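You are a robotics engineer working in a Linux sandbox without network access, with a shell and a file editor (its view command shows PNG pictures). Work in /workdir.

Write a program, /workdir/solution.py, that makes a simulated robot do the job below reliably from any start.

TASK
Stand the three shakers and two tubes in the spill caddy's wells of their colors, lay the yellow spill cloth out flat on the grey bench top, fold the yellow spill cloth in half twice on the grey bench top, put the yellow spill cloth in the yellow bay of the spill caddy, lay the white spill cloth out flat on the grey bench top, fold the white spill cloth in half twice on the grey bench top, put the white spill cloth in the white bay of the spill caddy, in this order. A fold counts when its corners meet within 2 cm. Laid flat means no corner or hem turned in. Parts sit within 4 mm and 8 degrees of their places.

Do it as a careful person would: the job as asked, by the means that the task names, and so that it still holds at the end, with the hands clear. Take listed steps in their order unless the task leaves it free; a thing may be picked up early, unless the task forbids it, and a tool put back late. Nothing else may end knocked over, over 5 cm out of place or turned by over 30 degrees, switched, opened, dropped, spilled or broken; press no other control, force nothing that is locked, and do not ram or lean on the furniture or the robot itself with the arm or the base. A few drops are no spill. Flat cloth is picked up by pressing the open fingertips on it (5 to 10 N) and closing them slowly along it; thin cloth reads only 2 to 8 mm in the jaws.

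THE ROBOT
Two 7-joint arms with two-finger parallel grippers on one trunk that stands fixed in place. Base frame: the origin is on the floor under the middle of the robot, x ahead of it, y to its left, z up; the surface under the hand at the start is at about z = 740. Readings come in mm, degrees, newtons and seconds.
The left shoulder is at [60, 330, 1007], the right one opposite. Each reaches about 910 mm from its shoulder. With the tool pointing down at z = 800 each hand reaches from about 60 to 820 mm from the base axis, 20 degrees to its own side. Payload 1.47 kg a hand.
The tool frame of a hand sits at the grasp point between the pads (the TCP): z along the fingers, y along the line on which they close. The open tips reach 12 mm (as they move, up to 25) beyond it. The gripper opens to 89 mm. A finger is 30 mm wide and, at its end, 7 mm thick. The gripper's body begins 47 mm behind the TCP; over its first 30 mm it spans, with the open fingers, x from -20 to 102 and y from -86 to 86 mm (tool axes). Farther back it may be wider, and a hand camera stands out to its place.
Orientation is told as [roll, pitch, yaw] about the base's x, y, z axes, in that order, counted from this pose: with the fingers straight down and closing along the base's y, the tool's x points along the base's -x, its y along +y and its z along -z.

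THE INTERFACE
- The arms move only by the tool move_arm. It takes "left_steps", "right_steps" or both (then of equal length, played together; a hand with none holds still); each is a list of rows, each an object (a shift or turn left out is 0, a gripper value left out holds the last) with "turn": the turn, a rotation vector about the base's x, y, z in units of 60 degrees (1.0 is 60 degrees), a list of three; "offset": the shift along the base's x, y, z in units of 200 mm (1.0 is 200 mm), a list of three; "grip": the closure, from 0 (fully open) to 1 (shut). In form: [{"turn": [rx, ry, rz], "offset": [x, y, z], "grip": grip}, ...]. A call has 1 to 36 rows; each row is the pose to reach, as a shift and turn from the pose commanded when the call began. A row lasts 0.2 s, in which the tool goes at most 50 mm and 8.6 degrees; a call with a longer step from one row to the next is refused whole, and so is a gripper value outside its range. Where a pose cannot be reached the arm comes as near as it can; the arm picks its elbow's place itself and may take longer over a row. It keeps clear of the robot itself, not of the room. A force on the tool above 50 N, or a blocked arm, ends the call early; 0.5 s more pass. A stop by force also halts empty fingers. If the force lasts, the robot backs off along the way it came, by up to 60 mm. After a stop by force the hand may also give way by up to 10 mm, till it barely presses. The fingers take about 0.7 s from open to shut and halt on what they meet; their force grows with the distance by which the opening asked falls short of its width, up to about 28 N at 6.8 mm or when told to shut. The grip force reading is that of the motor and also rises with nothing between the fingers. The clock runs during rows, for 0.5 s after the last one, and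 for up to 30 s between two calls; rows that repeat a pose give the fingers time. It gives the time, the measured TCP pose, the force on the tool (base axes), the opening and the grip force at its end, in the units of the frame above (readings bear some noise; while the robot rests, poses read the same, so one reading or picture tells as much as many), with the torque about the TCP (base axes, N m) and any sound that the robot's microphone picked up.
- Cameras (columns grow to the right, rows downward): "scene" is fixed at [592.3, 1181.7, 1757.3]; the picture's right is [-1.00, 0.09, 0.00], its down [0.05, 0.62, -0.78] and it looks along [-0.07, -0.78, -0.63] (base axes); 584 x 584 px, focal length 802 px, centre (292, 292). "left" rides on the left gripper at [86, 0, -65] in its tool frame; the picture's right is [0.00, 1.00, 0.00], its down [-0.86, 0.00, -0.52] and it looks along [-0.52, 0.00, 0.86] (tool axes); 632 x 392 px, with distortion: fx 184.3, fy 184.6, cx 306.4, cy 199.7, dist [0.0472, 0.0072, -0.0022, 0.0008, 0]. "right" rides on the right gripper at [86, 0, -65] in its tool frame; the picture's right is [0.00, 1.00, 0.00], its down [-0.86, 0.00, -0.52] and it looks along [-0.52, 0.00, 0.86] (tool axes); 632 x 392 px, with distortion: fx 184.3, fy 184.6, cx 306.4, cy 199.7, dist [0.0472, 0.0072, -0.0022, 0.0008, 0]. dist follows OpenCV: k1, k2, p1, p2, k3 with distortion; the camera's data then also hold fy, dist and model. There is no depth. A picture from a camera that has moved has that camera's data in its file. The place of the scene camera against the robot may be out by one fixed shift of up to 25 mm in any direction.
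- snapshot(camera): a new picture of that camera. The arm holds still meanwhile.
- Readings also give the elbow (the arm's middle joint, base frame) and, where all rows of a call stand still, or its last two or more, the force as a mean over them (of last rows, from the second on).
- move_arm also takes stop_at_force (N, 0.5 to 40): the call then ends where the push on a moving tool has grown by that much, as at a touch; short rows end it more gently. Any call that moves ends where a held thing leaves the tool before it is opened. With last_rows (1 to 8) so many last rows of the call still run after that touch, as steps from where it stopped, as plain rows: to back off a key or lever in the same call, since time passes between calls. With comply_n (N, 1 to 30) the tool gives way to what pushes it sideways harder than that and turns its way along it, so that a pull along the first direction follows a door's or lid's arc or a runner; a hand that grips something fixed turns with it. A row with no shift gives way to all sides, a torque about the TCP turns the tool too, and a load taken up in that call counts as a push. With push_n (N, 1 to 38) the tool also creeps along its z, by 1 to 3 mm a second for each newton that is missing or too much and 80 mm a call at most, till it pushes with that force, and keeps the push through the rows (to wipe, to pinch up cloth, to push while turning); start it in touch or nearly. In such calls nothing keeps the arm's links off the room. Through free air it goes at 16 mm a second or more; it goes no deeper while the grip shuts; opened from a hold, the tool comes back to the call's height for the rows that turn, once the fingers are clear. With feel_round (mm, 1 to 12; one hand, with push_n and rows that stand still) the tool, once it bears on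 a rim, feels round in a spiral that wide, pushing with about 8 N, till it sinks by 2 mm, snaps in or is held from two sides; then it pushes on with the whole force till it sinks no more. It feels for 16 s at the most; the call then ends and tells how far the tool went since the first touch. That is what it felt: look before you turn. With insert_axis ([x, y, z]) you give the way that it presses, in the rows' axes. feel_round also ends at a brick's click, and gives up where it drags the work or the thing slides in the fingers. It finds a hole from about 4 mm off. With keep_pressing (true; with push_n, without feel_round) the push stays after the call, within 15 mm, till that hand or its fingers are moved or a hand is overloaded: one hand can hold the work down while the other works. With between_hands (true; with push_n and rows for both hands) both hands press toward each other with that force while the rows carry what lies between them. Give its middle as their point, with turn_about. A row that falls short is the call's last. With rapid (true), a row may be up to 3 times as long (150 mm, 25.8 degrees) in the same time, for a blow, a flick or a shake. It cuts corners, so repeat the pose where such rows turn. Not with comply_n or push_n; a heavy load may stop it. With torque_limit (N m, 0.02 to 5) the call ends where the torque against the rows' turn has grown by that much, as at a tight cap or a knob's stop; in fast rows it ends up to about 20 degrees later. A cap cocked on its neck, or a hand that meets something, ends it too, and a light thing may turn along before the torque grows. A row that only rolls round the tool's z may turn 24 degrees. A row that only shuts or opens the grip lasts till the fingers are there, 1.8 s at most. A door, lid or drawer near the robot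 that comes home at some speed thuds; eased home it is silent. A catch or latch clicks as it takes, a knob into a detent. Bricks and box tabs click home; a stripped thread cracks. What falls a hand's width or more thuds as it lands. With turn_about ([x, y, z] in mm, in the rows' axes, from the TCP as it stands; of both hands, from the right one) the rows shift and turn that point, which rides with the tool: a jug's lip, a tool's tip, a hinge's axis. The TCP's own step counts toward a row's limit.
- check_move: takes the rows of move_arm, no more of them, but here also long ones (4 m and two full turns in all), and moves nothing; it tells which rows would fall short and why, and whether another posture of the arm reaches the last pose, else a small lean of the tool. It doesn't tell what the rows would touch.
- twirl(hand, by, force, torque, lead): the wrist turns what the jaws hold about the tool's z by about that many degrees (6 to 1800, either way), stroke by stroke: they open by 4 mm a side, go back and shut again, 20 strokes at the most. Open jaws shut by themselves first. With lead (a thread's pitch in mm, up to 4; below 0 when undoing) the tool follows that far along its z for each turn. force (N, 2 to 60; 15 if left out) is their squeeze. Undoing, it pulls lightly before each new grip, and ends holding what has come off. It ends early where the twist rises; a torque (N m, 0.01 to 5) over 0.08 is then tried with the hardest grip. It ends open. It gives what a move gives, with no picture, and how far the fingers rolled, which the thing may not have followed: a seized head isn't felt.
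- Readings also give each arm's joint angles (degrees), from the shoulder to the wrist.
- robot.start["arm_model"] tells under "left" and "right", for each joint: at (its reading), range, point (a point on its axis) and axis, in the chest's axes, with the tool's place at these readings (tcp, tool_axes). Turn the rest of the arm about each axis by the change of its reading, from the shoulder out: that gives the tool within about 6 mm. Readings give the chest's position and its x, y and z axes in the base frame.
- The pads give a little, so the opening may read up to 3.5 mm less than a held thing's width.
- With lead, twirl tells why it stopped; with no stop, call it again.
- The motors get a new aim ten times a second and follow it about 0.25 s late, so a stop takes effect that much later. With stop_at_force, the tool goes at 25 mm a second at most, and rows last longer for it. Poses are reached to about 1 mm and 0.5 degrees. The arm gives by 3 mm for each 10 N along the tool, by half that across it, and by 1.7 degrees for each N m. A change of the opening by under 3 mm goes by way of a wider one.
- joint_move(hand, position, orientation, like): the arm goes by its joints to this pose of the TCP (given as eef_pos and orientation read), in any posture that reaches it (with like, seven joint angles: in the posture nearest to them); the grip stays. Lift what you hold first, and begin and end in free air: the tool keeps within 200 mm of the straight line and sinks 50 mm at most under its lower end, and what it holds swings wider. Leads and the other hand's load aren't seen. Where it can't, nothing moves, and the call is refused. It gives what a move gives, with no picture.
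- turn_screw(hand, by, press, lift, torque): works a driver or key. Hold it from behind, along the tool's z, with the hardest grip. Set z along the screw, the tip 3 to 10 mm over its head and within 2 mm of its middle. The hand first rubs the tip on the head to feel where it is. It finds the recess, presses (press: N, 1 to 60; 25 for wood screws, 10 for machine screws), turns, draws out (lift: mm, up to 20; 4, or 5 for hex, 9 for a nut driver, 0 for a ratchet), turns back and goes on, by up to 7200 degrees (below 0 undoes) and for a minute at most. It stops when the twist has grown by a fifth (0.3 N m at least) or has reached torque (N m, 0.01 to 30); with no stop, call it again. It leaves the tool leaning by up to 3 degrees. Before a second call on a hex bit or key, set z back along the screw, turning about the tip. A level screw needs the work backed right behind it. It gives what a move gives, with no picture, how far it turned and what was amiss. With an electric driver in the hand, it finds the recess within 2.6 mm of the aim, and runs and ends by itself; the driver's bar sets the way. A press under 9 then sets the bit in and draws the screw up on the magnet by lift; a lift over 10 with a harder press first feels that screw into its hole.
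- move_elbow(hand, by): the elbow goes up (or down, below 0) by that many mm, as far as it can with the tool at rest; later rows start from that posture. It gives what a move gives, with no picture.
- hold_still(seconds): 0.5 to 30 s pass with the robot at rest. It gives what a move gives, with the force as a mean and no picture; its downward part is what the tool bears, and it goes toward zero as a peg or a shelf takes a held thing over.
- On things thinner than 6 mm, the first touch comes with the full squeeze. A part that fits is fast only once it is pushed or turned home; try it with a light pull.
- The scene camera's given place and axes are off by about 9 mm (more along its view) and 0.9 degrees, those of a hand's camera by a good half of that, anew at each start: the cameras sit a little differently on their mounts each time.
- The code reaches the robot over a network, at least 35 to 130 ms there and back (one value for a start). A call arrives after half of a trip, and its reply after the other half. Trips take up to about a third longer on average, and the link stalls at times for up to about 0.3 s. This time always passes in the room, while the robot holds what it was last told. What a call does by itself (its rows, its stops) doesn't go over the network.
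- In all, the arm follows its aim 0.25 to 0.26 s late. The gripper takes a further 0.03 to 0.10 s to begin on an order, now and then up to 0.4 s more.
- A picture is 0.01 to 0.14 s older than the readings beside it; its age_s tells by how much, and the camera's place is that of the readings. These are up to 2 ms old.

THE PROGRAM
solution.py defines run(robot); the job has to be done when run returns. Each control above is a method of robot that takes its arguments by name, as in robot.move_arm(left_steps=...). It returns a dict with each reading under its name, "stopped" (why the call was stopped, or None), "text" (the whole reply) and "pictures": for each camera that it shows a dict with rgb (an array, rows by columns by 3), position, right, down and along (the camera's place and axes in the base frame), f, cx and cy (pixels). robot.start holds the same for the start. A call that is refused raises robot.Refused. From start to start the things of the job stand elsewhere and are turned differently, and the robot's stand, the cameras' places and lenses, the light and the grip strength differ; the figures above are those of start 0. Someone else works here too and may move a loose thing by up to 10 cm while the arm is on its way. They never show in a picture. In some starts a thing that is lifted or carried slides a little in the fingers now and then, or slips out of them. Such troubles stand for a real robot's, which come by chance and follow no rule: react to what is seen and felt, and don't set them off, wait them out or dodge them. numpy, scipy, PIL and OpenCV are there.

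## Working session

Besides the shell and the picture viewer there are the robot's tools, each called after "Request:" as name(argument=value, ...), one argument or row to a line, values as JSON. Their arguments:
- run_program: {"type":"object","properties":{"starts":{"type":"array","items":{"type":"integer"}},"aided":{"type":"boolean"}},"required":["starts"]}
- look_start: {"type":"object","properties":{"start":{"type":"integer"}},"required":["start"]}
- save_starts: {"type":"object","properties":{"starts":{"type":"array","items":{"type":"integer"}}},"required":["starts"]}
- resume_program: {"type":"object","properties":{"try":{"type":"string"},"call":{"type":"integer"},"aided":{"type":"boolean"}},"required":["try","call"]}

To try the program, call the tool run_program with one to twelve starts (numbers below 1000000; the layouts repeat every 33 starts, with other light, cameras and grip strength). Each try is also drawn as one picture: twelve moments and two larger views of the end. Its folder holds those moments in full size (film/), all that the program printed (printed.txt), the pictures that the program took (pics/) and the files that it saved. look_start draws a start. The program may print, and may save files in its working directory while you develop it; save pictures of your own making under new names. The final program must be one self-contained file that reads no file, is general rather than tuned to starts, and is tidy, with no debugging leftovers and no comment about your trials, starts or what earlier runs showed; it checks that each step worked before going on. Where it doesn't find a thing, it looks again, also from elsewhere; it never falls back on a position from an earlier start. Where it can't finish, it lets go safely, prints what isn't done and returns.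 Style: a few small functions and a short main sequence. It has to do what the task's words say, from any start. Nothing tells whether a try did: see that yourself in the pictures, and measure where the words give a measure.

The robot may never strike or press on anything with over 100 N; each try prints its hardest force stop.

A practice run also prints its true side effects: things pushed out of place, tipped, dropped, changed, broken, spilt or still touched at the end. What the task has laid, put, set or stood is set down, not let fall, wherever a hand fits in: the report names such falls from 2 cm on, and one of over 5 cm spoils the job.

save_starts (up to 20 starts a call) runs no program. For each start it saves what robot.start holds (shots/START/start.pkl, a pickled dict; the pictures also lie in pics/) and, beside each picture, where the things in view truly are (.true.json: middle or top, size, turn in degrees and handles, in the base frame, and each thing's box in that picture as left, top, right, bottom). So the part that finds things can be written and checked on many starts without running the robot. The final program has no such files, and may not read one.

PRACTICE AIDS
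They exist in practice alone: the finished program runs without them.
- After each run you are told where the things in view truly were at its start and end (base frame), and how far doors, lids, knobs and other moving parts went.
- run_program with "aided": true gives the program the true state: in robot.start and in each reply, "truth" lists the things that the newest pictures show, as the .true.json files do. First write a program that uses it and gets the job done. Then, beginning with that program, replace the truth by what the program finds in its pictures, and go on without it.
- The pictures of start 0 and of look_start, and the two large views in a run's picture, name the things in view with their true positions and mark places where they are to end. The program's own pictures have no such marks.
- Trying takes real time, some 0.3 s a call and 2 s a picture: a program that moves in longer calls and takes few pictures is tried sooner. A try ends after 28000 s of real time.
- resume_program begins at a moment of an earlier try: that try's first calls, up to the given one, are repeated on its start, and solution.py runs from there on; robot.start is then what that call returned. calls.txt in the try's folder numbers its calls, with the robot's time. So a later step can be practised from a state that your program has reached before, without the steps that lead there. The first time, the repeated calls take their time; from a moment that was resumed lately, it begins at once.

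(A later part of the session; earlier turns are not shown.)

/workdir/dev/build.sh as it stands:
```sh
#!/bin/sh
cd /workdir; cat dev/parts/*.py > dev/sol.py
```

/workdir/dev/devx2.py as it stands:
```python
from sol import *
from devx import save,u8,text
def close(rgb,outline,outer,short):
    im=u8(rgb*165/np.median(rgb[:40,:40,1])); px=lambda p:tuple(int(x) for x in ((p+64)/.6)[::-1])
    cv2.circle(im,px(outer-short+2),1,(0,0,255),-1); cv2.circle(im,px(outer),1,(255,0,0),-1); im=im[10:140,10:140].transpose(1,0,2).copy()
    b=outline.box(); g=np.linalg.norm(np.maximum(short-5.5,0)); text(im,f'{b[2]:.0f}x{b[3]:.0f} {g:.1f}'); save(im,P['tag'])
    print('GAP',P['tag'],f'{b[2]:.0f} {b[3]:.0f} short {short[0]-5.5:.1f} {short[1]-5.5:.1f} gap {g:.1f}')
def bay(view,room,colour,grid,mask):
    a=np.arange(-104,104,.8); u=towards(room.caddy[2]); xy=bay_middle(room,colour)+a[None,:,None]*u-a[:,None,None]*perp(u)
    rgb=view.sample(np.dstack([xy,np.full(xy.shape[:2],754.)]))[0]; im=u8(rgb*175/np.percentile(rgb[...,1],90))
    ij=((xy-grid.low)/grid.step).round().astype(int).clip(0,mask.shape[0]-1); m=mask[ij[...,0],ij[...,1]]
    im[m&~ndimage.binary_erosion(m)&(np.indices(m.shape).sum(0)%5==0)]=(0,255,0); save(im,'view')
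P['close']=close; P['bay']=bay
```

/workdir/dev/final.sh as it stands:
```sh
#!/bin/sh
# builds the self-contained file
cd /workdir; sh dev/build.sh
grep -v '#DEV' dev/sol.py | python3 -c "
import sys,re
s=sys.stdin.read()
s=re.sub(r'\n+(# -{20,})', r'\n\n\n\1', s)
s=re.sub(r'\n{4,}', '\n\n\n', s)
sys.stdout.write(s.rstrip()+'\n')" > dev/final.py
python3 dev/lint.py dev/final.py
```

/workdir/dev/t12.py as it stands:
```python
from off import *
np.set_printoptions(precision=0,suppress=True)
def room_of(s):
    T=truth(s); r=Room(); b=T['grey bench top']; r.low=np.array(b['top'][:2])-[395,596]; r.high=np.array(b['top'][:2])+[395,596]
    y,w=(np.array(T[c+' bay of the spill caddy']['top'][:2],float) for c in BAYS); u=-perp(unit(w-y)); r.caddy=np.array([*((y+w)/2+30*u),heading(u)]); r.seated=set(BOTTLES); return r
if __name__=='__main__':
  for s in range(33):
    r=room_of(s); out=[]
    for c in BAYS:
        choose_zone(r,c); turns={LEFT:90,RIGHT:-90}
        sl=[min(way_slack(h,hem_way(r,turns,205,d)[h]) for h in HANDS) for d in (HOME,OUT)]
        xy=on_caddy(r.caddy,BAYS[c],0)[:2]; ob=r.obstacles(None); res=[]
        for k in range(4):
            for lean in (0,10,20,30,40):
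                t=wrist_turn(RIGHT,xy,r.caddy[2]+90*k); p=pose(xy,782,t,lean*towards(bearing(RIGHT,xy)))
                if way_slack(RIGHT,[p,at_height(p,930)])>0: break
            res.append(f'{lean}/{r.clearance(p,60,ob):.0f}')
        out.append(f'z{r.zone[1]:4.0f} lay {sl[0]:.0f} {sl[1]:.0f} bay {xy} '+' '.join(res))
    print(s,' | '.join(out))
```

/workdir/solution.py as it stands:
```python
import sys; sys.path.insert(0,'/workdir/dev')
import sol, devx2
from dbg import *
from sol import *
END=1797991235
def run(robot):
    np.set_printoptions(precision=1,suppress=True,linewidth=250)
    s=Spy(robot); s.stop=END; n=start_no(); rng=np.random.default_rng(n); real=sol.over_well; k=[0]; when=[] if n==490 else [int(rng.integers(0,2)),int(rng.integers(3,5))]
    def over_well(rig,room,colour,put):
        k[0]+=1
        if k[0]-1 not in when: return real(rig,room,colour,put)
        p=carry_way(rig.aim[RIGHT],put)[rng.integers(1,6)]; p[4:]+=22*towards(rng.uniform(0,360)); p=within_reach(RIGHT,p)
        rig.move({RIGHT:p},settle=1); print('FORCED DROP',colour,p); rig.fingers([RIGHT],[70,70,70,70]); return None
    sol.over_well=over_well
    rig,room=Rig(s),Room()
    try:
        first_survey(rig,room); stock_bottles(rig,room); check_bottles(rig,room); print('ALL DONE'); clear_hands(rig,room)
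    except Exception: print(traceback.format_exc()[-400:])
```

```bash
cd /workdir; cat dev/parts/80_fold.py | grep -v "#DEV"
```

```text
# ---------------------------------------------------------------- folding

FINGER = 7.0                # thickness of a fingertip
STRIP_SPAN = 48.0           # how far inside its end the once folded strip is held
FOLD_LIMIT = 19.0           # the corners of a fold never count as meeting beyond this
RIGHTWARD = np.array([0.0, -1.0])


def plan_folds(room):
    """Chooses where the once folded strip is to lie and which end goes over then, for enough reach and room."""
    obstacles = room.obstacles(None)

    def ease(plan):
        middle, out = plan
        poses = [(hand, tips_at(middle + [x, 91 * SIDE[hand]], up, 90 * SIDE[hand])) for hand in HANDS
                 for x, up in ((0, 13), (-230, 130))]
        poses += [(LEFT, tips_at(middle + 20 * HOME + 90 * out, 0, 0, -16 * out)),
                  (LEFT, tips_at(middle + 20 * HOME - 110 * out, 60, 0, 38 * out)),
                  (RIGHT, tips_at(middle + 50 * HOME - 115 * out, 0, -45 * out[1], 14 * (out + OUT)))]
        rims = middle + [(x, y) for x in (-80, 0, 60) for y in (135 * out[1], -170 * out[1])]
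        free = min(beyond_caddy(room.caddy, rims).min(), *(room.clearance(p, PINCH, obstacles) for _, p in poses))
        spare = min(22, free, *(slack(hand, p) for hand, p in poses))
        return spare - gap(middle, room.zone + 100 * OUT) / 8 - 2 * out[1]

    plans = [(room.zone + shift, out) for shift in itertools.product((70, 100), range(-60, 61, 15))
             for out in (RIGHTWARD, -RIGHTWARD)]
    room.strip, room.free_end = max(plans, key=ease)


def unroll(rig):
    """Pins the trailed cloth with the rear fingers, lets the held crease fall forward, and strokes it flat."""
    thickness = max(10, *(rig.opening(hand) for hand in HANDS))
    rig.move({hand: raised(rig.aim[hand], -20) for hand in HANDS}, step=4, stop_at_force=3)
    rig.fingers(HANDS, [0, 0, 0], push_n=5)
    rig.fingers(HANDS, [0, *np.linspace(thickness, PINCH, 6)[1:], PINCH, PINCH],
                keeping_still(HOME, thickness), push_n=5)
    rig.move({hand: [raised(rig.aim[hand], 5), rig.aim[hand] + [40, 0, 5, 0, 0, 0]] for hand in HANDS}, step=6)
    withdraw(rig, HANDS)


def first_fold(rig, room, colour, outline):
    """Pinches a ridge along the sheet's middle line, lifts it till both halves hang, and trails them down.

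    The jaws stand a little askew. That gives the lower half a lead, which it uses up on the outside of the second fold.
    """
    corners = np.array([corner.place for corner in outline.corners])
    middles = (corners + np.roll(corners, 1, 0)) / 2
    line = max(middles - np.roll(middles, 2, 0), key=lambda v: v[1])
    reach = np.linalg.norm(line) / 2 - 34
    grips, ways = {}, {}
    for hand in HANDS:
        spot = corners.mean(0) + SIDE[hand] * reach * unit(line) + 2.5 * perp(unit(line))
        grips[hand] = tips_at(spot, LAYER, wrist_turn(hand, spot, heading(SIDE[hand] * line) - 10 * room.free_end[1]))
        end = tips_at(room.strip + [0, SIDE[hand] * reach], 13, 90 * SIDE[hand])
        ways[hand] = trail(end, OUT, ((230, 114), (215, 80), (102, 64), (30, 16), (0, 0)))
    if pinch(rig, grips):
        room.cloths[colour] = room.strip
        lift = {hand: [raised(p, 125), raised(ways[hand][0], 12)] for hand, p in grips.items()}
        if rig.move(lift, step=20, settle=2) and rig.move(ways, step=20) and holding(rig, HANDS):
            unroll(rig)
        else:
            release(rig, HANDS, 36, HOME)


def straddle(hold, out, height, drop, turn):
    """The stance with one fingertip on `hold` at that height, and the other one farther `out`, lower by `drop`."""
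    def stance(opening):
        span = max(opening, 2.4 * abs(drop), 10) + FINGER
        tilt = math.degrees(math.asin(drop / span))
        return tips_at(hold + out * (span - FINGER) / 2, height - drop * (1 - FINGER / span) / 2, turn, -tilt * out)
    return stance


def press_evenly(rig, hand, hold, out, height, turn, jaws):
    """Sets both fingertips down and tilts the hand till they share the push; returns the stance that does so."""
    drop = height + 1
    stance = straddle(hold, out, height, drop, turn)
    rig.move({hand: raised(stance(jaws), 24)}, step=25, settle=2, opening=jaws)
    idle_force, idle_moment = rig.force(hand), rig.moment(hand)
    rig.move({hand: raised(stance(jaws), -3)}, step=6, stop_at_force=5)
    rig.fingers([hand], [jaws] * 4, push_n=10)
    for _ in range(3):
        push = rig.force(hand) - idle_force
        moment = 1000 * (rig.moment(hand) - idle_moment) - np.cross(TIP * tool_axes(rig.pose[hand])[:, 2], push)
        share = np.clip(moment[:2] @ -perp(out) / max(push[2], 3) / (jaws + FINGER) * 2, -1, 1)
        if abs(share) < 0.55:
            break
        drop -= 1.2 * share
        level = straddle(hold, out, height, drop, turn)
        rig.play({hand: [rig.aim[hand] + level(jaws) - stance(jaws)] * 5}, [jaws] * 5, push_n=10)
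        stance = level
    return stance


def pinch_rim(rig, hand, rim, out, span, layers, turn):
    """Holds the cloth down `span` inside its rim, and gathers all its layers up with the other finger."""
    jaws = span + FINGER
    hover(rig, {hand: tips_at(rim + (jaws / 2 - span) * out, 0, turn)}, jaws)
    stance = press_evenly(rig, hand, rim - span * out, out, layers * LAYER, turn, jaws)
    rig.fingers([hand], [jaws, *np.linspace(jaws, 0, 11)[1:], 0, 0], stance, push_n=10)
    if rig.opening(hand) > 19:
        rig.fingers([hand], [0])
    return holding(rig, [hand])


def outer_corner(points, end, hem):
    """Where the farthest reach of the points one way meets their farthest reach the other way, close to that corner."""
    near = points[np.linalg.norm(points - points[np.argmax(points @ (end + hem))], axis=1) < 30]
    return (near @ end).max() * end + (near @ hem).max() * hem


def second_fold(rig, room, colour, strip):
    """Takes the strip by one end and turns it over onto the other."""
    out, hem = strip.side(room.free_end), strip.side(HOME)
    near, far = (outer_corner(strip.points, way, hem) - 52 * hem for way in (out, -out))
    rim = strip.rim(near - 40 * out, out)
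    lead = np.clip(1.3 * (strip.box()[2] - SHEET - 1), 3, 13)
    start, goal = rim - (STRIP_SPAN - 5) * out, far + (STRIP_SPAN + 5 - lead) * out
    turns = [wrist_turn(LEFT, rim, heading(way)) for way in (hem, -hem)]
    turn = min(turns, key=lambda turn: abs(turn - bearing(LEFT, rim)))
    if pinch_rim(rig, LEFT, rim, out, STRIP_SPAN, 2, turn):
        room.cloths[colour] = far + 35 * out - 10 * hem
        arc = ((0.03, 28, -8), (0.23, 58, 6), (0.5, 68, 19), (0.8, 55, 30), (1, 26, 38))
        over = [tips_at(start + along * (goal - start), up, turn, lean * out) for along, up, lean in arc]
        rig.move({LEFT: over}, step=14, settle=2)
    release(rig, [LEFT], 42, 0.79 * out)


def close_look(rig, room, xy, direction):
    """A picture from low over xy, with the camera on that side of the hand if there is reach and room."""
    obstacles = room.obstacles(None)
    choices = (camera_over(xy, BENCH + height, wrist_turn(RIGHT, xy, direction + swing), lean)
               for height in (170, 205, 245) for lean in (17, 30, 42) for swing in (0, 90, -90, 180))
    p = max(choices, key=lambda p: min(12, way_slack(RIGHT, [p, at_height(p, 930)]),
                                       room.clearance(p, FULL_OPEN, obstacles)))
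    travel(rig, RIGHT, [at_height(p, 930), p], opening=FULL_OPEN)
    return rig.look(RIGHT)


def corner_sides(outline, out):
    """The outward directions of the two sides that meet in the corner toward `out`, anticlockwise."""
    return np.array([outline.side(towards(heading(out) + half)) for half in (-45, 45)])


def shortfall(rig, room, outline, out, level):
    """By how much the uppermost layer ends short of both sides of the corner toward `out`, in a close picture.

    It ends where the shade first falls off, going outward; `level` is the stack's middle height.
    """
    sides = corner_sides(outline, out)
    corner = outer_corner(outline.points, *sides)
    view = close_look(rig, room, corner + 25 * sides.sum(axis=0), heading(sides.sum(axis=0)))
    local = Grid((-64, -64), (26, 26), 0.6).xy
    rgb, seen = view.sample(np.dstack([corner + local @ sides, np.full(local.shape[:2], level)]))
    logs = np.log(cv2.GaussianBlur(rgb, (0, 0), 2.2))
    tint = logs - logs.mean(axis=-1, keepdims=True)
    own, ground = (np.median(tint[abs(local.max(axis=-1) - ring) < 8], axis=0) for ring in (-40, 16))
    like_cloth = (tint - (own + ground) / 2) @ (own - ground) > 0
    cloth = biggest_blob(ndimage.binary_opening(seen & like_cloth, np.ones((7, 7))))
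    top = cloth.copy()
    for axis, blur in enumerate(((1.2, 3.5), (3.5, 1.2))):
        shade = ndimage.gaussian_filter(np.log(rgb[..., :2].mean(axis=-1)), blur)
        top &= ~np.maximum.accumulate(ndimage.correlate1d(shade, [1, 0, 0, 0, 0, -1, 0], axis) > 0.07, axis)
    cells = local[biggest_blob(ndimage.binary_opening(top, np.ones((11, 11))))]
    if not len(cells):
        return np.full(2, math.inf)
    short = outer_corner(local[cloth], *np.eye(2)) - cells[np.argmax(cells.sum(axis=1))]
    return np.maximum(short - 5.5, 0)


def has_size(outline, length, width):
    """Whether the outline is about a rectangle with its sides within those limits."""
    _, _, long, short = outline.box()
    return length[0] < long < length[1] and width[0] < short < width[1] and outline.area > 0.86 * long * short


def is_strip(outline):
    return has_size(outline, (244, 266), (118, 136))


def make_strip(rig, room, colour):
    """Lays the cloth out flat and folds it in half, over again till its corners meet."""
    for attempt in itertools.count():
        first_fold(rig, room, colour, flatten(rig, room, colour, misfolded=attempt > 0))
        strip = see_cloth(rig, room, colour)
        if is_strip(strip) and all(np.linalg.norm(shortfall(rig, room, strip, HOME + way, BENCH + 6)) < 12
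                                   for way in (-room.free_end, room.free_end)):
            return strip


# ---------------------------------------------------------------- the twice folded pack

PACK_SPAN = 62.0            # how far inside its open corner a pack is held
PACK_RELEASE = 50.0         # opening at which it is let go
OVERHANG = 8.0              # it is laid this far toward that corner, so that it covers the bay's label there
SHEAR = np.array([-0.06, 0.06])     # growth of its shortfall for each degree that it is turned while it hangs
FLIPS = (90, -90)           # turns from the way of the open corner to the camera side of the hand that holds it
Pack = collections.namedtuple("Pack", "middle tip out depth short")     # `out` points to the open corner, at `tip`
Laying = collections.namedtuple("Laying", "cost flip out way")


def measure_pack(rig, room, outline, out):
    """The pack with that outline and its open corner roughly toward `out`; None if it is no pack."""
    if not has_size(outline, (124, 150), (120, 142)):
        return None
    sides = corner_sides(outline, out)
    out = unit(sides.sum(axis=0))
    return Pack(outline.box()[0], outline.rim(outer_corner(outline.points, *sides) - 40 * out, out), out,
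                np.ptp(outline.points @ out), shortfall(rig, room, outline, out, BENCH + 8))


def turned(pack, angle):
    out = towards(heading(pack.out) + angle)
    return pack._replace(out=out, tip=pack.middle + gap(pack.tip, pack.middle) * out)


def lifting_way(pack, flip):
    """The way from the grip on a pack's open corner up to where it hangs free."""
    turn = wrist_turn(RIGHT, pack.tip, heading(pack.out) + flip)
    profile = ((-12, 0, 19), (2, 45, 0), (37, pack.depth - PACK_SPAN + 30, 0))
    return [tips_at(pack.tip - (PACK_SPAN + back) * pack.out, up, turn, -tilt * pack.out) for back, up, tilt in profile]


def hardship(room, hand, way):
    """A cost that is least where the hand has reach and room on its way with a pack."""
    spare, obstacles = way_slack(hand, way), room.obstacles(None)
    free = min(room.clearance(p, PACK_RELEASE if p[2] < RIM + 20 else 20, obstacles) for p in way)
    return max(-spare, 0) + 50 * (free < 1) - min(spare, 20) / 20 - min(free, 10) / 10


def best_laying(room, pack, flip, middle, level, out):
    """The handiest way to lay the hanging pack about that middle, with its open corner toward `out`."""
    hang, ahead, options = pack.depth - PACK_SPAN, towards(bearing(RIGHT, middle)), []
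    start, turn = middle + (OVERHANG - pack.depth / 2) * out, wrist_turn(RIGHT, middle, heading(out) + flip)
    profile = ((0, hang + 26, 0), (0, hang - 2, 0), (27, hang - 12, 5), (hang - 14, 38, 15), (hang + 8, 14, 15))
    for lean in (0, 10, 20, 30, 40):
        way = [tips_at(start + along * out, level - BENCH + up, turn, lean * ahead - tilt * out)
               for along, up, tilt in profile]
        awkward = lean * (0.2 + abs(ahead @ perp(out)) + max(ahead @ out, 0)) / 10
        opened = way[-1] + [*(18 * out), 0, 0, 0, 0]
        cost = awkward + hardship(room, RIGHT, [at_height(way[0], TRAVEL), *way, opened])
        options.append(Laying(cost, flip, out, way))
    return min(options, key=lambda laying: laying.cost)


def cheapest(room, pack, layings):
    """That one of the layings which is best with the lifting and the shear counted in, and its whole cost."""
    lifts = {flip: lifting_way(pack, flip) for flip in FLIPS}
    costs = {flip: hardship(room, RIGHT, way) for flip, way in lifts.items()}

    def whole(laying):
        swing = laying.way[0][3] - lifts[laying.flip][0][3]
        return laying.cost + costs[laying.flip] + np.linalg.norm(pack.short + swing * SHEAR) / 3 + abs(swing) / 100

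    return min((laying._replace(cost=whole(laying)) for laying in layings), key=lambda laying: laying.cost)


def lift_pack(rig, pack, laying, height):
    """Lifts the pack by its open corner and carries it, at that height, to where the laying begins."""
    grip, *way = lifting_way(pack, laying.flip)
    top = pose(way[-1][:2] - (height - way[-1][2]) * towards(bearing(RIGHT, way[-1])) / 2, height, grip[3])
    return (pinch_rim(rig, RIGHT, pack.tip, pack.out, PACK_SPAN, 4, grip[3])
            and rig.move({RIGHT: way}, step=14, settle=3)
            and rig.move({RIGHT: [top, at_height(laying.way[0], height)]}, step=28, settle=2))


def even_out(rig, room, pack):
    """Hangs the pack up and lays it down again, turned so that its layers draw together; returns its new `out`."""
    middle = pack.middle - 5 * pack.out
    laying = cheapest(room, pack, [best_laying(room, pack, flip, middle, BENCH, turned(pack, angle).out)
                                   for flip in FLIPS for angle in (0, -50, 50, -100, 100)])
    lifted = lift_pack(rig, pack, laying, laying.way[0][2] + 18)
    if lifted:
        rig.move({RIGHT: laying.way}, step=14)
    release(rig, [RIGHT], PACK_RELEASE, -laying.out)
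    return laying.out if lifted else pack.out


def spin(rig, room, pack, angle):
    """Turns the pack as it lies, under lightly pressing fingertips, which does not shear it; returns its new `out`."""
    strokes = [(hand, [tips_at(pack.middle, 3 * LAYER, bearing(hand, pack.middle) + aside + share * angle)
                       for share in np.linspace(-0.5, 0.5, 7)]) for hand in (RIGHT, LEFT) for aside in (0, -60, 60)]
    hand, way = min(strokes, key=lambda stroke: hardship(room, *stroke))
    hover(rig, {hand: way[0]}, PINCH)
    rig.move({hand: raised(way[0], 26)}, step=25, settle=1)
    rig.move({hand: way[0]}, step=6, stop_at_force=3)
    rig.move({hand: at_height(way[-1], rig.aim[hand][2])}, settle=1, push_n=4)
    withdraw(rig, [hand])
    return turned(pack, angle).out


# ---------------------------------------------------------------- stowing

def bay_middle(room, colour):
    return on_caddy(room.caddy, BAYS[colour], FLOOR)[:2]


def bay_layings(room, colour, pack, flips=FLIPS):
    return [best_laying(room, pack, flip, bay_middle(room, colour), FLOOR, towards(room.caddy[2] + diagonal))
            for flip in flips for diagonal in (45, 135, 225, 315)]


def spin_for_bay(room, colour, pack):
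    """The angle by which the pack is best turned on the bench, so that it need hardly turn on its way to the bay."""
    layings = bay_layings(room, colour, pack)
    return min(range(-200, 201, 20),
               key=lambda angle: cheapest(room, turned(pack, angle), layings).cost + bool(angle) + abs(angle) / 300)


def make_pack(rig, room, colour, strip, tolerance):
    """Folds the strip in half and readies it for its bay; returns the pack if its corners meet, else None."""
    for _ in range(3):
        second_fold(rig, room, colour, strip)
        strip = see_cloth(rig, room, colour)
        if not is_strip(strip):
            break
    pack = measure_pack(rig, room, strip, HOME - room.free_end)
    for hopeless in (32, 26, 22, 20, FOLD_LIMIT, FOLD_LIMIT):
        if pack is None or np.linalg.norm(pack.short) >= hopeless:
            break
        if np.linalg.norm(pack.short) >= tolerance:
            out = even_out(rig, room, pack)
        elif angle := spin_for_bay(room, colour, pack):
            out, tolerance = spin(rig, room, pack, angle), min(tolerance + 2, FOLD_LIMIT)
        else:
            return pack
        pack = measure_pack(rig, room, see_cloth(rig, room, colour), out)
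    return None


def stow(rig, room, colour, pack):
    """Lays the pack into its bay; returns the way its open corner points there, or None if it did not get there."""
    laying = cheapest(room, pack, bay_layings(room, colour, pack))
    if not lift_pack(rig, pack, laying, TRAVEL):
        return release(rig, [RIGHT], PACK_RELEASE, -pack.out)
    if not caddy_in_place(room, rig.look(RIGHT)):
        find_caddy(rig, room, room.caddy[:2])
    laying = cheapest(room, pack, bay_layings(room, colour, pack, [laying.flip]))
    rig.move({RIGHT: [at_height(laying.way[0], TRAVEL), *laying.way]}, step=14)
    release(rig, [RIGHT], PACK_RELEASE, -laying.out)
    return laying.out


def cloth_on_caddy(rig, room, colour, spot):
    """A raster over the caddy, and its cells that show that cloth or the bay's label of the same colour."""
    view, grid = look_at(rig, RIGHT, spot, 1030), Grid.around(room.caddy, 230, 1.5)
    rgb, seen = view.sample(grid.at(FLOOR + 10))
    rgb = cv2.GaussianBlur(rgb, (0, 0), 0.8)
    mask = coloured(rgb, colour) if colour in HUES else hue_and_saturation(rgb)[1] < 0.22
    mask &= seen & (beyond_caddy(room.caddy, grid.xy) < -3) & (in_caddy_axes(room.caddy, grid.xy)[..., 0] < 66)
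    return grid, ndimage.binary_opening(ndimage.binary_fill_holes(mask), np.ones((5, 5)))


def lies_in_bay(rig, room, colour, out, tolerance):
    """Whether the cloth lies within its bay and still folded, with its open corner toward `out`."""
    grid, mask = cloth_on_caddy(rig, room, colour, bay_middle(room, colour))
    if not mask.any():
        return False
    outline = Outline(biggest_blob(mask), grid)
    inside = abs(in_caddy_axes(room.caddy, outline.points) - BAYS[colour]).max() < 94
    return (inside and has_size(outline, (124, 165), (118, 150))
            and np.linalg.norm(shortfall(rig, room, outline, out, FLOOR + 8)) < tolerance)


def fetch_back(rig, room, colour, surely_there):
    """Takes the cloth back to the lane if any of it lies in or on the caddy."""
    for _ in range(4):
        grid, mask = cloth_on_caddy(rig, room, colour, on_caddy(room.caddy, (-30, 0), RIM)[:2])
        from_bays = {name: abs(in_caddy_axes(room.caddy, grid.xy) - bay).max(axis=-1) for name, bay in BAYS.items()}
        off_label = from_bays[colour] - LABEL_HALF
        in_sight = ndimage.binary_opening(mask & (off_label > 1), iterations=2).sum() * grid.step ** 2 > 500
        if not (in_sight or surely_there and mask.any()):
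            return
        depth = ndimage.distance_transform_edt(mask) * grid.step
        heights = np.where(np.minimum(*from_bays.values()) < 62, FLOOR + 8, RIM + 6) - BENCH
        cells = room.chance.permutation(np.argwhere(depth >= min(24, 0.7 * depth.max())))[:25]
        spots = [(-min(off_label[i, j], 20) / 20, grid.xy[i, j], heights[i, j], bearing(RIGHT, grid.xy[i, j]))
                 for i, j in cells]
        if drag_out(rig, room, spots):
            surely_there, room.cloths[colour] = False, room.zone


def fold_and_stow(rig, room, colour, tolerance):
    """One attempt at the three steps for a cloth; tells whether it then lies folded in its bay."""
    choose_zone(room, colour)
    plan_folds(room)
    pack = make_pack(rig, room, colour, make_strip(rig, room, colour), tolerance)
    out = None if pack is None else stow(rig, room, colour, pack)
    if out is not None and lies_in_bay(rig, room, colour, out, min(tolerance + 1, FOLD_LIMIT)):
        room.stowed[colour] = out
        return True
    if pack is not None:
        fetch_back(rig, room, colour, surely_there=out is not None)
    return False


def put_away(rig, room, colour):
    """Lays a cloth out, folds it twice and stows it; starts over, a little less strictly, where a step fails."""
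    tolerance = 14.5
    for setbacks in itertools.count():
        try:
            survey(rig, room)
            if setbacks:
                fetch_back(rig, room, colour, surely_there=False)
            while not fold_and_stow(rig, room, colour, tolerance):
                tolerance = min(tolerance + 0.6, FOLD_LIMIT - 1)
            return
        except (Trouble, rig.robot.Refused):
            if setbacks == 3 or not rig.has_time():
                raise
            clear_hands(rig, room)
```

```bash
cd /workdir/dev; timeout 300 python3 t23.py 22 5 2>&1 | tail -8 | cut -c1-200
```

```text
22 y 96  0 [] el 10 jm 0 wall -594 margin 194 (-400, [541.0, -354.0, 783.0], [-37.0, 21.0, 30.0, 129.0, 9.0, 30.0, 3.0], 0)
22 w 97  0 [] el 9 jm 0 wall -594 margin 210 (-384, [400.0, -450.0, 1030.0], [17.0, -27.0, -30.0, 129.0, -14.0, 76.0, -7.0], 0)
5 y 99  0 [] el 11 jm 0 wall -694 margin 255 (-439, [400.0, -450.0, 1030.0], [36.0, -34.0, -43.0, 128.0, -23.0, 79.0, 2.0], 0)
5 w 110  0 [] el 12 jm 0 wall -694 margin 255 (-439, [400.0, -450.0, 1030.0], [36.0, -34.0, -43.0, 128.0, -23.0, 79.0, 2.0], 0)
```

```bash
cd /workdir; sh dev/final.sh; cp dev/final.py solution.py; cp dev/final.py dev/final_032.py; cp -r dev/parts dev/parts_032; python3 -c "import solution; print('ok')"; grep -n "DEV\|open(\|P\.get" solution.py | head
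```

```text
unused globals []
lines 1989 longest 120
ok
```

Request:
run_program(
  starts=[561,565,568,570,574,576,579,580,583,587,589,591],
)

```text
start 561: the program ran to its end; ended at 1344 s after 633 calls; force stops 0; side effects: none; picture: runs/032_start561/film.png
truly, at the start (base frame, mm): spill caddy middle [436.0, -389.0, 756.0], turned 107.0 degrees; orange acid neutralizer shaker middle [503.0, -135.0, 787.0], turned -74.0 degrees; blue base neutralizer shaker middle [532.0, -61.0, 787.0], turned 178.0 degrees; purple absorbent shaker middle [808.0, 47.0, 787.0], turned 160.0 degrees; black waste bag tube middle [732.0, 16.0, 780.0], turned -96.0 degrees; green test strip tube middle [744.0, 136.0, 780.0], turned 138.0 degrees; yellow spill cloth middle [725.0, 347.0, 759.0]; grey bench top top [599.0, -98.0, 740.0], turned -90.0 degrees; yellow bay of the spill caddy top [531.0, -392.0, 744.0], turned 107.0 degrees; white spill cloth middle [512.0, 419.0, 760.0]; white bay of the spill caddy top [359.0, -444.0, 744.0], turned 107.0 degrees
truly, at the end (base frame, mm): spill caddy middle [436.0, -390.0, 756.0], turned 107.0 degrees; orange acid neutralizer shaker middle [546.0, -260.0, 791.0], turned -105.0 degrees; blue base neutralizer shaker middle [473.0, -282.0, 791.0], turned 155.0 degrees; purple absorbent shaker middle [397.0, -305.0, 791.0], turned 138.0 degrees; black waste bag tube middle [330.0, -325.0, 784.0], turned 174.0 degrees; green test strip tube middle [269.0, -344.0, 784.0], turned -155.0 degrees; yellow spill cloth middle [527.0, -399.0, 758.0]; grey bench top top [599.0, -98.0, 740.0], turned -90.0 degrees; yellow bay of the spill caddy top [531.0, -392.0, 744.0], turned 107.0 degrees; white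 spill cloth middle [354.0, -451.0, 757.0]; white bay of the spill caddy top [358.0, -444.0, 744.0], turned 107.0 degrees; folded teal scrub top middle [428.0, 688.0, 769.0], turned -89.0 degrees; folded teal scrub top middle [435.0, 691.0, 749.0], turned -91.0 degrees

start 565: the program ran to its end; ended at 2062 s after 882 calls; force stops 0; side effects: none; picture: runs/032_start565/film.png
truly, at the start (base frame, mm): spill caddy middle [653.0, -389.0, 756.0], turned -117.0 degrees; orange acid neutralizer shaker middle [685.0, 158.0, 787.0], turned 5.0 degrees; blue base neutralizer shaker middle [450.0, -45.0, 787.0], turned 22.0 degrees; purple absorbent shaker middle [773.0, 19.0, 787.0], turned -150.0 degrees; black waste bag tube middle [602.0, 104.0, 780.0], turned 6.0 degrees; green test strip tube middle [621.0, -121.0, 780.0], turned -99.0 degrees; yellow spill cloth middle [776.0, 297.0, 759.0]; grey bench top top [649.0, -148.0, 740.0], turned -90.0 degrees; yellow bay of the spill caddy top [587.0, -321.0, 744.0], turned -117.0 degrees; white spill cloth middle [574.0, 363.0, 759.0]; white bay of the spill caddy top [747.0, -403.0, 744.0], turned -117.0 degrees
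truly, at the end (base frame, mm): spill caddy middle [653.0, -389.0, 756.0], turned -117.0 degrees; orange acid neutralizer shaker middle [483.0, -405.0, 791.0], turned -42.0 degrees; blue base neutralizer shaker middle [552.0, -441.0, 791.0], turned -26.0 degrees; purple absorbent shaker middle [621.0, -476.0, 791.0], turned 154.0 degrees; black waste bag tube middle [683.0, -508.0, 784.0], turned -47.0 degrees; green test strip tube middle [741.0, -537.0, 784.0], turned -135.0 degrees; yellow spill cloth middle [587.0, -315.0, 757.0]; grey bench top top [649.0, -148.0, 740.0], turned -90.0 degrees; yellow bay of the spill caddy top [586.0, -321.0, 744.0], turned -117.0 degrees; white spill cloth middle [748.0, -392.0, 756.0]; white bay of the spill caddy top [747.0, -403.0, 744.0], turned -117.0 degrees; folded teal scrub top middle [479.0, 638.0, 769.0], turned -89.0 degrees; folded teal scrub top middle [486.0, 641.0, 749.0], turned -91.0 degrees

start 568: the program ran to its end; ended at 6024 s after 2520 calls; force stops 0; side effects: none; picture: runs/032_start568/film.png
truly, at the start (base frame, mm): spill caddy middle [504.0, -447.0, 756.0], turned 91.0 degrees; orange acid neutralizer shaker middle [457.0, -47.0, 787.0], turned 28.0 degrees; blue base neutralizer shaker middle [611.0, -55.0, 787.0], turned 123.0 degrees; purple absorbent shaker middle [712.0, -29.0, 787.0], turned 88.0 degrees; black waste bag tube middle [628.0, -262.0, 780.0], turned -69.0 degrees; green test strip tube middle [623.0, -181.0, 780.0], turned 87.0 degrees; yellow spill cloth middle [775.0, 297.0, 759.0]; grey bench top top [649.0, -148.0, 740.0], turned -90.0 degrees; yellow bay of the spill caddy top [594.0, -476.0, 744.0], turned 91.0 degrees; white spill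 cloth middle [572.0, 371.0, 759.0]; white bay of the spill caddy top [414.0, -478.0, 744.0], turned 91.0 degrees
truly, at the end (base frame, mm): spill caddy middle [501.0, -442.0, 756.0], turned 90.0 degrees; orange acid neutralizer shaker middle [646.0, -351.0, 791.0], turned -41.0 degrees; blue base neutralizer shaker middle [567.0, -350.0, 791.0], turned 95.0 degrees; purple absorbent shaker middle [489.0, -350.0, 791.0], turned 61.0 degrees; black waste bag tube middle [420.0, -350.0, 784.0], turned -140.0 degrees; green test strip tube middle [355.0, -350.0, 784.0], turned 68.0 degrees; yellow spill cloth middle [583.0, -482.0, 756.0]; grey bench top top [649.0, -148.0, 740.0], turned -90.0 degrees; yellow bay of the spill caddy top [591.0, -473.0, 744.0], turned 90.0 degrees; white spill cloth middle [413.0, 12.0, 744.0]; white bay of the spill caddy top [411.0, -472.0, 744.0], turned 90.0 degrees; folded teal scrub top middle [478.0, 638.0, 769.0], turned -89.0 degrees; folded teal scrub top middle [485.0, 641.0, 749.0], turned -91.0 degrees
Stopped, because the time ran out before the white cloth lay flat. Not done: the last check of the caddy.

start 570: the program ran to its end; ended at 1627 s after 711 calls; force stops 0; side effects: none; picture: runs/032_start570/film.png
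truly, at the start (base frame, mm): spill caddy middle [444.0, -239.0, 756.0], turned -20.0 degrees; orange acid neutralizer shaker middle [726.0, -111.0, 787.0], turned -172.0 degrees; blue base neutralizer shaker middle [814.0, -157.0, 787.0], turned 173.0 degrees; purple absorbent shaker middle [701.0, 121.0, 787.0], turned -4.0 degrees; black waste bag tube middle [581.0, 146.0, 780.0], turned -168.0 degrees; green test strip tube middle [670.0, 14.0, 780.0], turned 179.0 degrees; yellow spill cloth middle [726.0, 247.0, 759.0]; grey bench top top [599.0, -198.0, 740.0], turned -90.0 degrees; yellow bay of the spill caddy top [385.0, -313.0, 744.0], turned -20.0 degrees; white spill cloth middle [576.0, 338.0, 758.0]; white bay of the spill caddy top [447.0, -144.0, 744.0], turned -20.0 degrees
truly, at the end (base frame, mm): spill caddy middle [444.0, -239.0, 756.0], turned -20.0 degrees; orange acid neutralizer shaker middle [480.0, -405.0, 791.0], turned 160.0 degrees; blue base neutralizer shaker middle [508.0, -332.0, 791.0], turned 70.0 degrees; purple absorbent shaker middle [534.0, -259.0, 791.0], turned -136.0 degrees; black waste bag tube middle [558.0, -193.0, 784.0], turned 165.0 degrees; green test strip tube middle [581.0, -133.0, 784.0], turned -174.0 degrees; yellow spill cloth middle [380.0, -299.0, 756.0]; grey bench top top [599.0, -198.0, 740.0], turned -90.0 degrees; yellow bay of the spill caddy top [385.0, -312.0, 744.0], turned -20.0 degrees; white spill cloth middle [440.0, -151.0, 756.0]; white bay of the spill caddy top [447.0, -144.0, 744.0], turned -20.0 degrees; folded teal scrub top middle [429.0, 588.0, 769.0], turned -89.0 degrees; folded teal scrub top middle [436.0, 591.0, 749.0], turned -91.0 degrees

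start 574: the program ran to its end; ended at 6047 s after 2487 calls; force stops 0; side effects: none; picture: runs/032_start574/film.png
truly, at the start (base frame, mm): spill caddy middle [470.0, -356.0, 756.0], turned 113.0 degrees; orange acid neutralizer shaker middle [502.0, 87.0, 787.0], turned -62.0 degrees; blue base neutralizer shaker middle [815.0, -33.0, 787.0], turned -26.0 degrees; purple absorbent shaker middle [529.0, -29.0, 787.0], turned -75.0 degrees; black waste bag tube middle [722.0, -66.0, 780.0], turned -99.0 degrees; green test strip tube middle [446.0, -139.0, 780.0], turned -15.0 degrees; yellow spill cloth middle [725.0, 347.0, 759.0]; grey bench top top [599.0, -98.0, 740.0], turned -90.0 degrees; yellow bay of the spill caddy top [565.0, -349.0, 744.0], turned 113.0 degrees; white spill cloth middle [527.0, 409.0, 758.0]; white bay of the spill caddy top [398.0, -418.0, 744.0], turned 113.0 degrees
truly, at the end (base frame, mm): spill caddy middle [470.0, -356.0, 756.0], turned 113.0 degrees; orange acid neutralizer shaker middle [567.0, -216.0, 791.0], turned -93.0 degrees; blue base neutralizer shaker middle [496.0, -246.0, 791.0], turned -35.0 degrees; purple absorbent shaker middle [423.0, -276.0, 791.0], turned -114.0 degrees; black waste bag tube middle [358.0, -302.0, 784.0], turned -130.0 degrees; green test strip tube middle [299.0, -326.0, 784.0], turned 6.0 degrees; yellow spill cloth middle [558.0, -356.0, 756.0]; grey bench top top [599.0, -98.0, 740.0], turned -90.0 degrees; yellow bay of the spill caddy top [564.0, -349.0, 744.0], turned 113.0 degrees; white spill cloth middle [536.0, 66.0, 750.0]; white bay of the spill caddy top [398.0, -418.0, 744.0], turned 113.0 degrees; folded teal scrub top middle [428.0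, 688.0, 769.0], turned -89.0 degrees; folded teal scrub top middle [435.0, 691.0, 749.0], turned -91.0 degrees
Stopped, because the time ran out before the white cloth lay flat. Not done: the white cloth.

start 576: the program ran to its end; ended at 1945 s after 860 calls; force stops 0; side effects: none; picture: runs/032_start576/film.png
truly, at the start (base frame, mm): spill caddy middle [416.0, -347.0, 756.0], turned 156.0 degrees; orange acid neutralizer shaker middle [724.0, -44.0, 787.0], turned -87.0 degrees; blue base neutralizer shaker middle [428.0, -68.0, 787.0], turned 108.0 degrees; purple absorbent shaker middle [564.0, 50.0, 787.0], turned -85.0 degrees; black waste bag tube middle [527.0, 172.0, 780.0], turned 138.0 degrees; green test strip tube middle [726.0, -132.0, 780.0], turned 29.0 degrees; yellow spill cloth middle [725.0, 347.0, 759.0]; grey bench top top [599.0, -98.0, 740.0], turned -90.0 degrees; yellow bay of the spill caddy top [480.0, -277.0, 744.0], turned 156.0 degrees; white spill cloth middle [576.0, 438.0, 758.0]; white bay of the spill caddy top [407.0, -441.0, 744.0], turned 156.0 degrees
truly, at the end (base frame, mm): spill caddy middle [415.0, -346.0, 756.0], turned 155.0 degrees; orange acid neutralizer shaker middle [392.0, -177.0, 791.0], turned -100.0 degrees; blue base neutralizer shaker middle [359.0, -247.0, 791.0], turned 86.0 degrees; purple absorbent shaker middle [327.0, -318.0, 791.0], turned -74.0 degrees; black waste bag tube middle [297.0, -382.0, 784.0], turned 123.0 degrees; green test strip tube middle [269.0, -440.0, 784.0], turned 105.0 degrees; yellow spill cloth middle [476.0, -264.0, 756.0]; grey bench top top [599.0, -98.0, 740.0], turned -90.0 degrees; yellow bay of the spill caddy top [480.0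, -277.0, 744.0], turned 155.0 degrees; white spill cloth middle [412.0, -450.0, 756.0]; white bay of the spill caddy top [404.0, -440.0, 744.0], turned 155.0 degrees; folded teal scrub top middle [428.0, 688.0, 769.0], turned -89.0 degrees; folded teal scrub top middle [435.0, 691.0, 749.0], turned -91.0 degrees

start 579: the program ran to its end; ended at 1056 s after 480 calls; force stops 0; side effects: none; picture: runs/032_start579/film.png
truly, at the start (base frame, mm): spill caddy middle [551.0, -353.0, 756.0], turned 85.0 degrees; orange acid neutralizer shaker middle [513.0, 67.0, 787.0], turned 146.0 degrees; blue base neutralizer shaker middle [816.0, 4.0, 787.0], turned 161.0 degrees; purple absorbent shaker middle [577.0, -155.0, 787.0], turned 23.0 degrees; black waste bag tube middle [722.0, -151.0, 780.0], turned 3.0 degrees; green test strip tube middle [589.0, -80.0, 780.0], turned -74.0 degrees; yellow spill cloth middle [725.0, 297.0, 759.0]; grey bench top top [599.0, -148.0, 740.0], turned -90.0 degrees; yellow bay of the spill caddy top [637.0, -391.0, 744.0], turned 85.0 degrees; white spill cloth middle [576.0, 388.0, 758.0]; white bay of the spill caddy top [458.0, -375.0, 744.0], turned 85.0 degrees
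truly, at the end (base frame, mm): spill caddy middle [550.0, -353.0, 756.0], turned 85.0 degrees; orange acid neutralizer shaker middle [701.0, -275.0, 791.0], turned 109.0 degrees; blue base neutralizer shaker middle [624.0, -268.0, 791.0], turned 144.0 degrees; purple absorbent shaker middle [546.0, -261.0, 791.0], turned -17.0 degrees; black waste bag tube middle [477.0, -254.0, 784.0], turned -1.0 degrees; green test strip tube middle [413.0, -248.0, 784.0], turned -86.0 degrees; yellow spill cloth middle [628.0, -398.0, 756.0]; grey bench top top [599.0, -148.0, 740.0], turned -90.0 degrees; white spill cloth middle [449.0, -385.0, 756.0]; white bay of the spill caddy top [458.0, -375.0, 744.0], turned 85.0 degrees; folded teal scrub top middle [428.0, 638.0, 769.0], turned -89.0 degrees; folded teal scrub top middle [435.0, 641.0, 749.0], turned -91.0 degrees

start 580: the program ran to its end; ended at 2217 s after 926 calls; force stops 0; side effects: none; picture: runs/032_start580/film.png
truly, at the start (base frame, mm): spill caddy middle [591.0, -349.0, 756.0], turned 160.0 degrees; orange acid neutralizer shaker middle [628.0, 328.0, 787.0], turned 106.0 degrees; blue base neutralizer shaker middle [465.0, -33.0, 787.0], turned -139.0 degrees; purple absorbent shaker middle [809.0, 6.0, 787.0], turned 94.0 degrees; black waste bag tube middle [708.0, -66.0, 780.0], turned 49.0 degrees; green test strip tube middle [621.0, 179.0, 780.0], turned 78.0 degrees; yellow spill cloth middle [776.0, 397.0, 759.0]; grey bench top top [649.0, -48.0, 740.0], turned -90.0 degrees; yellow bay of the spill caddy top [650.0, -275.0, 744.0], turned 160.0 degrees; white spill cloth middle [576.0, 477.0, 758.0]; white bay of the spill caddy top [588.0, -444.0, 744.0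], turned 160.0 degrees
truly, at the end (base frame, mm): spill caddy middle [589.0, -349.0, 756.0], turned 160.0 degrees; orange acid neutralizer shaker middle [552.0, -184.0, 791.0], turned 83.0 degrees; blue base neutralizer shaker middle [524.0, -257.0, 791.0], turned -164.0 degrees; purple absorbent shaker middle [498.0, -330.0, 791.0], turned 141.0 degrees; black waste bag tube middle [474.0, -395.0, 784.0], turned 18.0 degrees; green test strip tube middle [454.0, -455.0, 784.0], turned -65.0 degrees; yellow spill cloth middle [649.0, -266.0, 756.0]; grey bench top top [649.0, -48.0, 740.0], turned -90.0 degrees; yellow bay of the spill caddy top [648.0, -275.0, 744.0], turned 160.0 degrees; white spill cloth middle [587.0, -437.0, 756.0]; white bay of the spill caddy top [587.0, -444.0, 744.0], turned 160.0 degrees; folded teal scrub top middle [479.0, 738.0, 769.0], turned -89.0 degrees; folded teal scrub top middle [486.0, 741.0, 749.0], turned -91.0 degrees

start 583: the program ran to its end; ended at 1754 s after 800 calls; force stops 0; side effects: none; picture: runs/032_start583/film.png
truly, at the start (base frame, mm): spill caddy middle [471.0, -298.0, 756.0], turned 115.0 degrees; orange acid neutralizer shaker middle [764.0, 166.0, 787.0], turned -16.0 degrees; blue base neutralizer shaker middle [534.0, -33.0, 787.0], turned 85.0 degrees; purple absorbent shaker middle [599.0, 54.0, 787.0], turned 46.0 degrees; black waste bag tube middle [513.0, 88.0, 780.0], turned 124.0 degrees; green test strip tube middle [527.0, 187.0, 780.0], turned 151.0 degrees; yellow spill cloth middle [726.0, 447.0, 759.0]; grey bench top top [599.0, 2.0, 740.0], turned -90.0 degrees; yellow bay of the spill caddy top [565.0, -287.0, 744.0], turned 115.0 degrees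; white spill cloth middle [576.0, 538.0, 758.0]; white bay of the spill caddy top [402.0, -363.0, 744.0], turned 115.0 degrees
truly, at the end (base frame, mm): spill caddy middle [471.0, -298.0, 756.0], turned 115.0 degrees; orange acid neutralizer shaker middle [562.0, -154.0, 791.0], turned -60.0 degrees; blue base neutralizer shaker middle [490.0, -187.0, 791.0], turned 71.0 degrees; purple absorbent shaker middle [420.0, -220.0, 791.0], turned 28.0 degrees; black waste bag tube middle [357.0, -250.0, 784.0], turned 22.0 degrees; green test strip tube middle [299.0, -276.0, 784.0], turned -20.0 degrees; yellow spill cloth middle [563.0, -296.0, 758.0]; grey bench top top [599.0, 2.0, 740.0], turned -90.0 degrees; yellow bay of the spill caddy top [565.0, -287.0, 744.0], turned 115.0 degrees; white spill cloth middle [412.0, -367.0, 757.0]; white bay of the spill caddy top [402.0, -363.0, 744.0], turned 115.0 degrees; folded teal scrub top middle [429.0, 788.0, 769.0], turned -89.0 degrees; folded teal scrub top middle [436.0, 791.0, 749.0], turned -91.0 degrees

start 587: the program ran to its end; ended at 949 s after 420 calls; force stops 0; side effects: none; picture: runs/032_start587/film.png
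truly, at the start (base frame, mm): spill caddy middle [616.0, -309.0, 756.0], turned 70.0 degrees; orange acid neutralizer shaker middle [434.0, -10.0, 787.0], turned 60.0 degrees; blue base neutralizer shaker middle [634.0, 67.0, 787.0], turned -103.0 degrees; purple absorbent shaker middle [607.0, 259.0, 787.0], turned 178.0 degrees; black waste bag tube middle [727.0, 152.0, 780.0], turned 31.0 degrees; green test strip tube middle [705.0, 86.0, 780.0], turned 55.0 degrees; yellow spill cloth middle [775.0, 397.0, 759.0]; grey bench top top [649.0, -48.0, 740.0], turned -90.0 degrees; yellow bay of the spill caddy top [690.0, -368.0, 744.0], turned 70.0 degrees; white spill cloth middle [559.0, 485.0, 759.0]; white bay of the spill caddy top [522.0, -306.0, 744.0], turned 70.0 degrees
truly, at the end (base frame, mm): spill caddy middle [616.0, -309.0, 756.0], turned 70.0 degrees; orange acid neutralizer shaker middle [782.0, -272.0, 791.0], turned 23.0 degrees; blue base neutralizer shaker middle [710.0, -245.0, 791.0], turned -130.0 degrees; purple absorbent shaker middle [636.0, -219.0, 791.0], turned 127.0 degrees; black waste bag tube middle [571.0, -194.0, 784.0], turned -13.0 degrees; green test strip tube middle [511.0, -172.0, 784.0], turned 27.0 degrees; yellow spill cloth middle [690.0, -378.0, 756.0]; grey bench top top [649.0, -48.0, 740.0], turned -90.0 degrees; yellow bay of the spill caddy top [690.0, -368.0, 744.0], turned 70.0 degrees; white spill cloth middle [525.0, -317.0, 756.0]; white bay of the spill caddy top [521.0, -306.0, 744.0], turned 70.0 degrees; folded teal scrub top middle [478.0, 738.0, 769.0], turned -89.0 degrees; folded teal scrub top middle [485.0, 741.0, 749.0], turned -91.0 degrees

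start 589: the program ran to its end; ended at 1083 s after 493 calls; force stops 0; side effects: none; picture: runs/032_start589/film.png
truly, at the start (base frame, mm): spill caddy middle [628.0, -209.0, 756.0], turned 97.0 degrees; orange acid neutralizer shaker middle [481.0, 122.0, 787.0], turned 15.0 degrees; blue base neutralizer shaker middle [580.0, 99.0, 787.0], turned -103.0 degrees; purple absorbent shaker middle [742.0, 66.0, 787.0], turned -162.0 degrees; black waste bag tube middle [592.0, 249.0, 780.0], turned 46.0 degrees; green test strip tube middle [679.0, 137.0, 780.0], turned -180.0 degrees; yellow spill cloth middle [725.0, 347.0, 759.0]; grey bench top top [599.0, -98.0, 740.0], turned -90.0 degrees; yellow bay of the spill caddy top [721.0, -227.0, 744.0], turned 97.0 degrees; white spill cloth middle [576.0, 438.0, 758.0]; white bay of the spill caddy top [543.0, -251.0, 744.0], turned 97.0 degrees
truly, at the end (base frame, mm): spill caddy middle [628.0, -209.0, 756.0], turned 98.0 degrees; orange acid neutralizer shaker middle [758.0, -99.0, 791.0], turned -13.0 degrees; blue base neutralizer shaker middle [680.0, -109.0, 791.0], turned -108.0 degrees; purple absorbent shaker middle [603.0, -119.0, 791.0], turned -170.0 degrees; black waste bag tube middle [535.0, -129.0, 784.0], turned 21.0 degrees; green test strip tube middle [471.0, -136.0, 784.0], turned -177.0 degrees; yellow spill cloth middle [727.0, -231.0, 756.0]; grey bench top top [599.0, -98.0, 740.0], turned -90.0 degrees; yellow bay of the spill caddy top [721.0, -227.0, 744.0], turned 98.0 degrees; white spill cloth middle [538.0, -260.0, 756.0]; white bay of the spill caddy top [542.0, -251.0, 744.0], turned 98.0 degrees; folded teal scrub top middle [428.0, 688.0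, 769.0], turned -89.0 degrees; folded teal scrub top middle [435.0, 691.0, 749.0], turned -91.0 degrees

start 591: the program ran to its end; ended at 1793 s after 823 calls; force stops 0; side effects: none; picture: runs/032_start591/film.png
truly, at the start (base frame, mm): spill caddy middle [475.0, -381.0, 756.0], turned 96.0 degrees; orange acid neutralizer shaker middle [731.0, -53.0, 787.0], turned -179.0 degrees; blue base neutralizer shaker middle [577.0, -29.0, 787.0], turned 4.0 degrees; purple absorbent shaker middle [490.0, 31.0, 787.0], turned 4.0 degrees; black waste bag tube middle [573.0, -175.0, 780.0], turned 62.0 degrees; green test strip tube middle [517.0, -112.0, 780.0], turned -130.0 degrees; yellow spill cloth middle [725.0, 247.0, 759.0]; grey bench top top [599.0, -198.0, 740.0], turned -90.0 degrees; yellow bay of the spill caddy top [568.0, -401.0, 744.0], turned 96.0 degrees; white spill cloth middle [523.0, 331.0, 759.0]; white bay of the spill caddy top [389.0, -421.0, 744.0], turned 96.0 degrees
truly, at the end (base frame, mm): spill caddy middle [475.0, -381.0, 756.0], turned 96.0 degrees; orange acid neutralizer shaker middle [607.0, -274.0, 791.0], turned 164.0 degrees; blue base neutralizer shaker middle [530.0, -282.0, 791.0], turned -21.0 degrees; purple absorbent shaker middle [452.0, -291.0, 791.0], turned -1.0 degrees; black waste bag tube middle [383.0, -299.0, 784.0], turned 51.0 degrees; green test strip tube middle [320.0, -305.0, 784.0], turned -45.0 degrees; yellow spill cloth middle [564.0, -408.0, 757.0]; grey bench top top [599.0, -198.0, 740.0], turned -90.0 degrees; yellow bay of the spill caddy top [568.0, -401.0, 744.0], turned 96.0 degrees; white spill cloth middle [390.0, 430.0, 771.0]; white bay of the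 spill caddy top [389.0, -421.0, 744.0], turned 96.0 degrees; folded teal scrub top middle [428.0, 588.0, 769.0], turned -89.0 degrees; folded teal scrub top middle [435.0, 591.0, 749.0], turned -91.0 degrees
Stopped, because the white cloth was not found. Not done: the white cloth.
```

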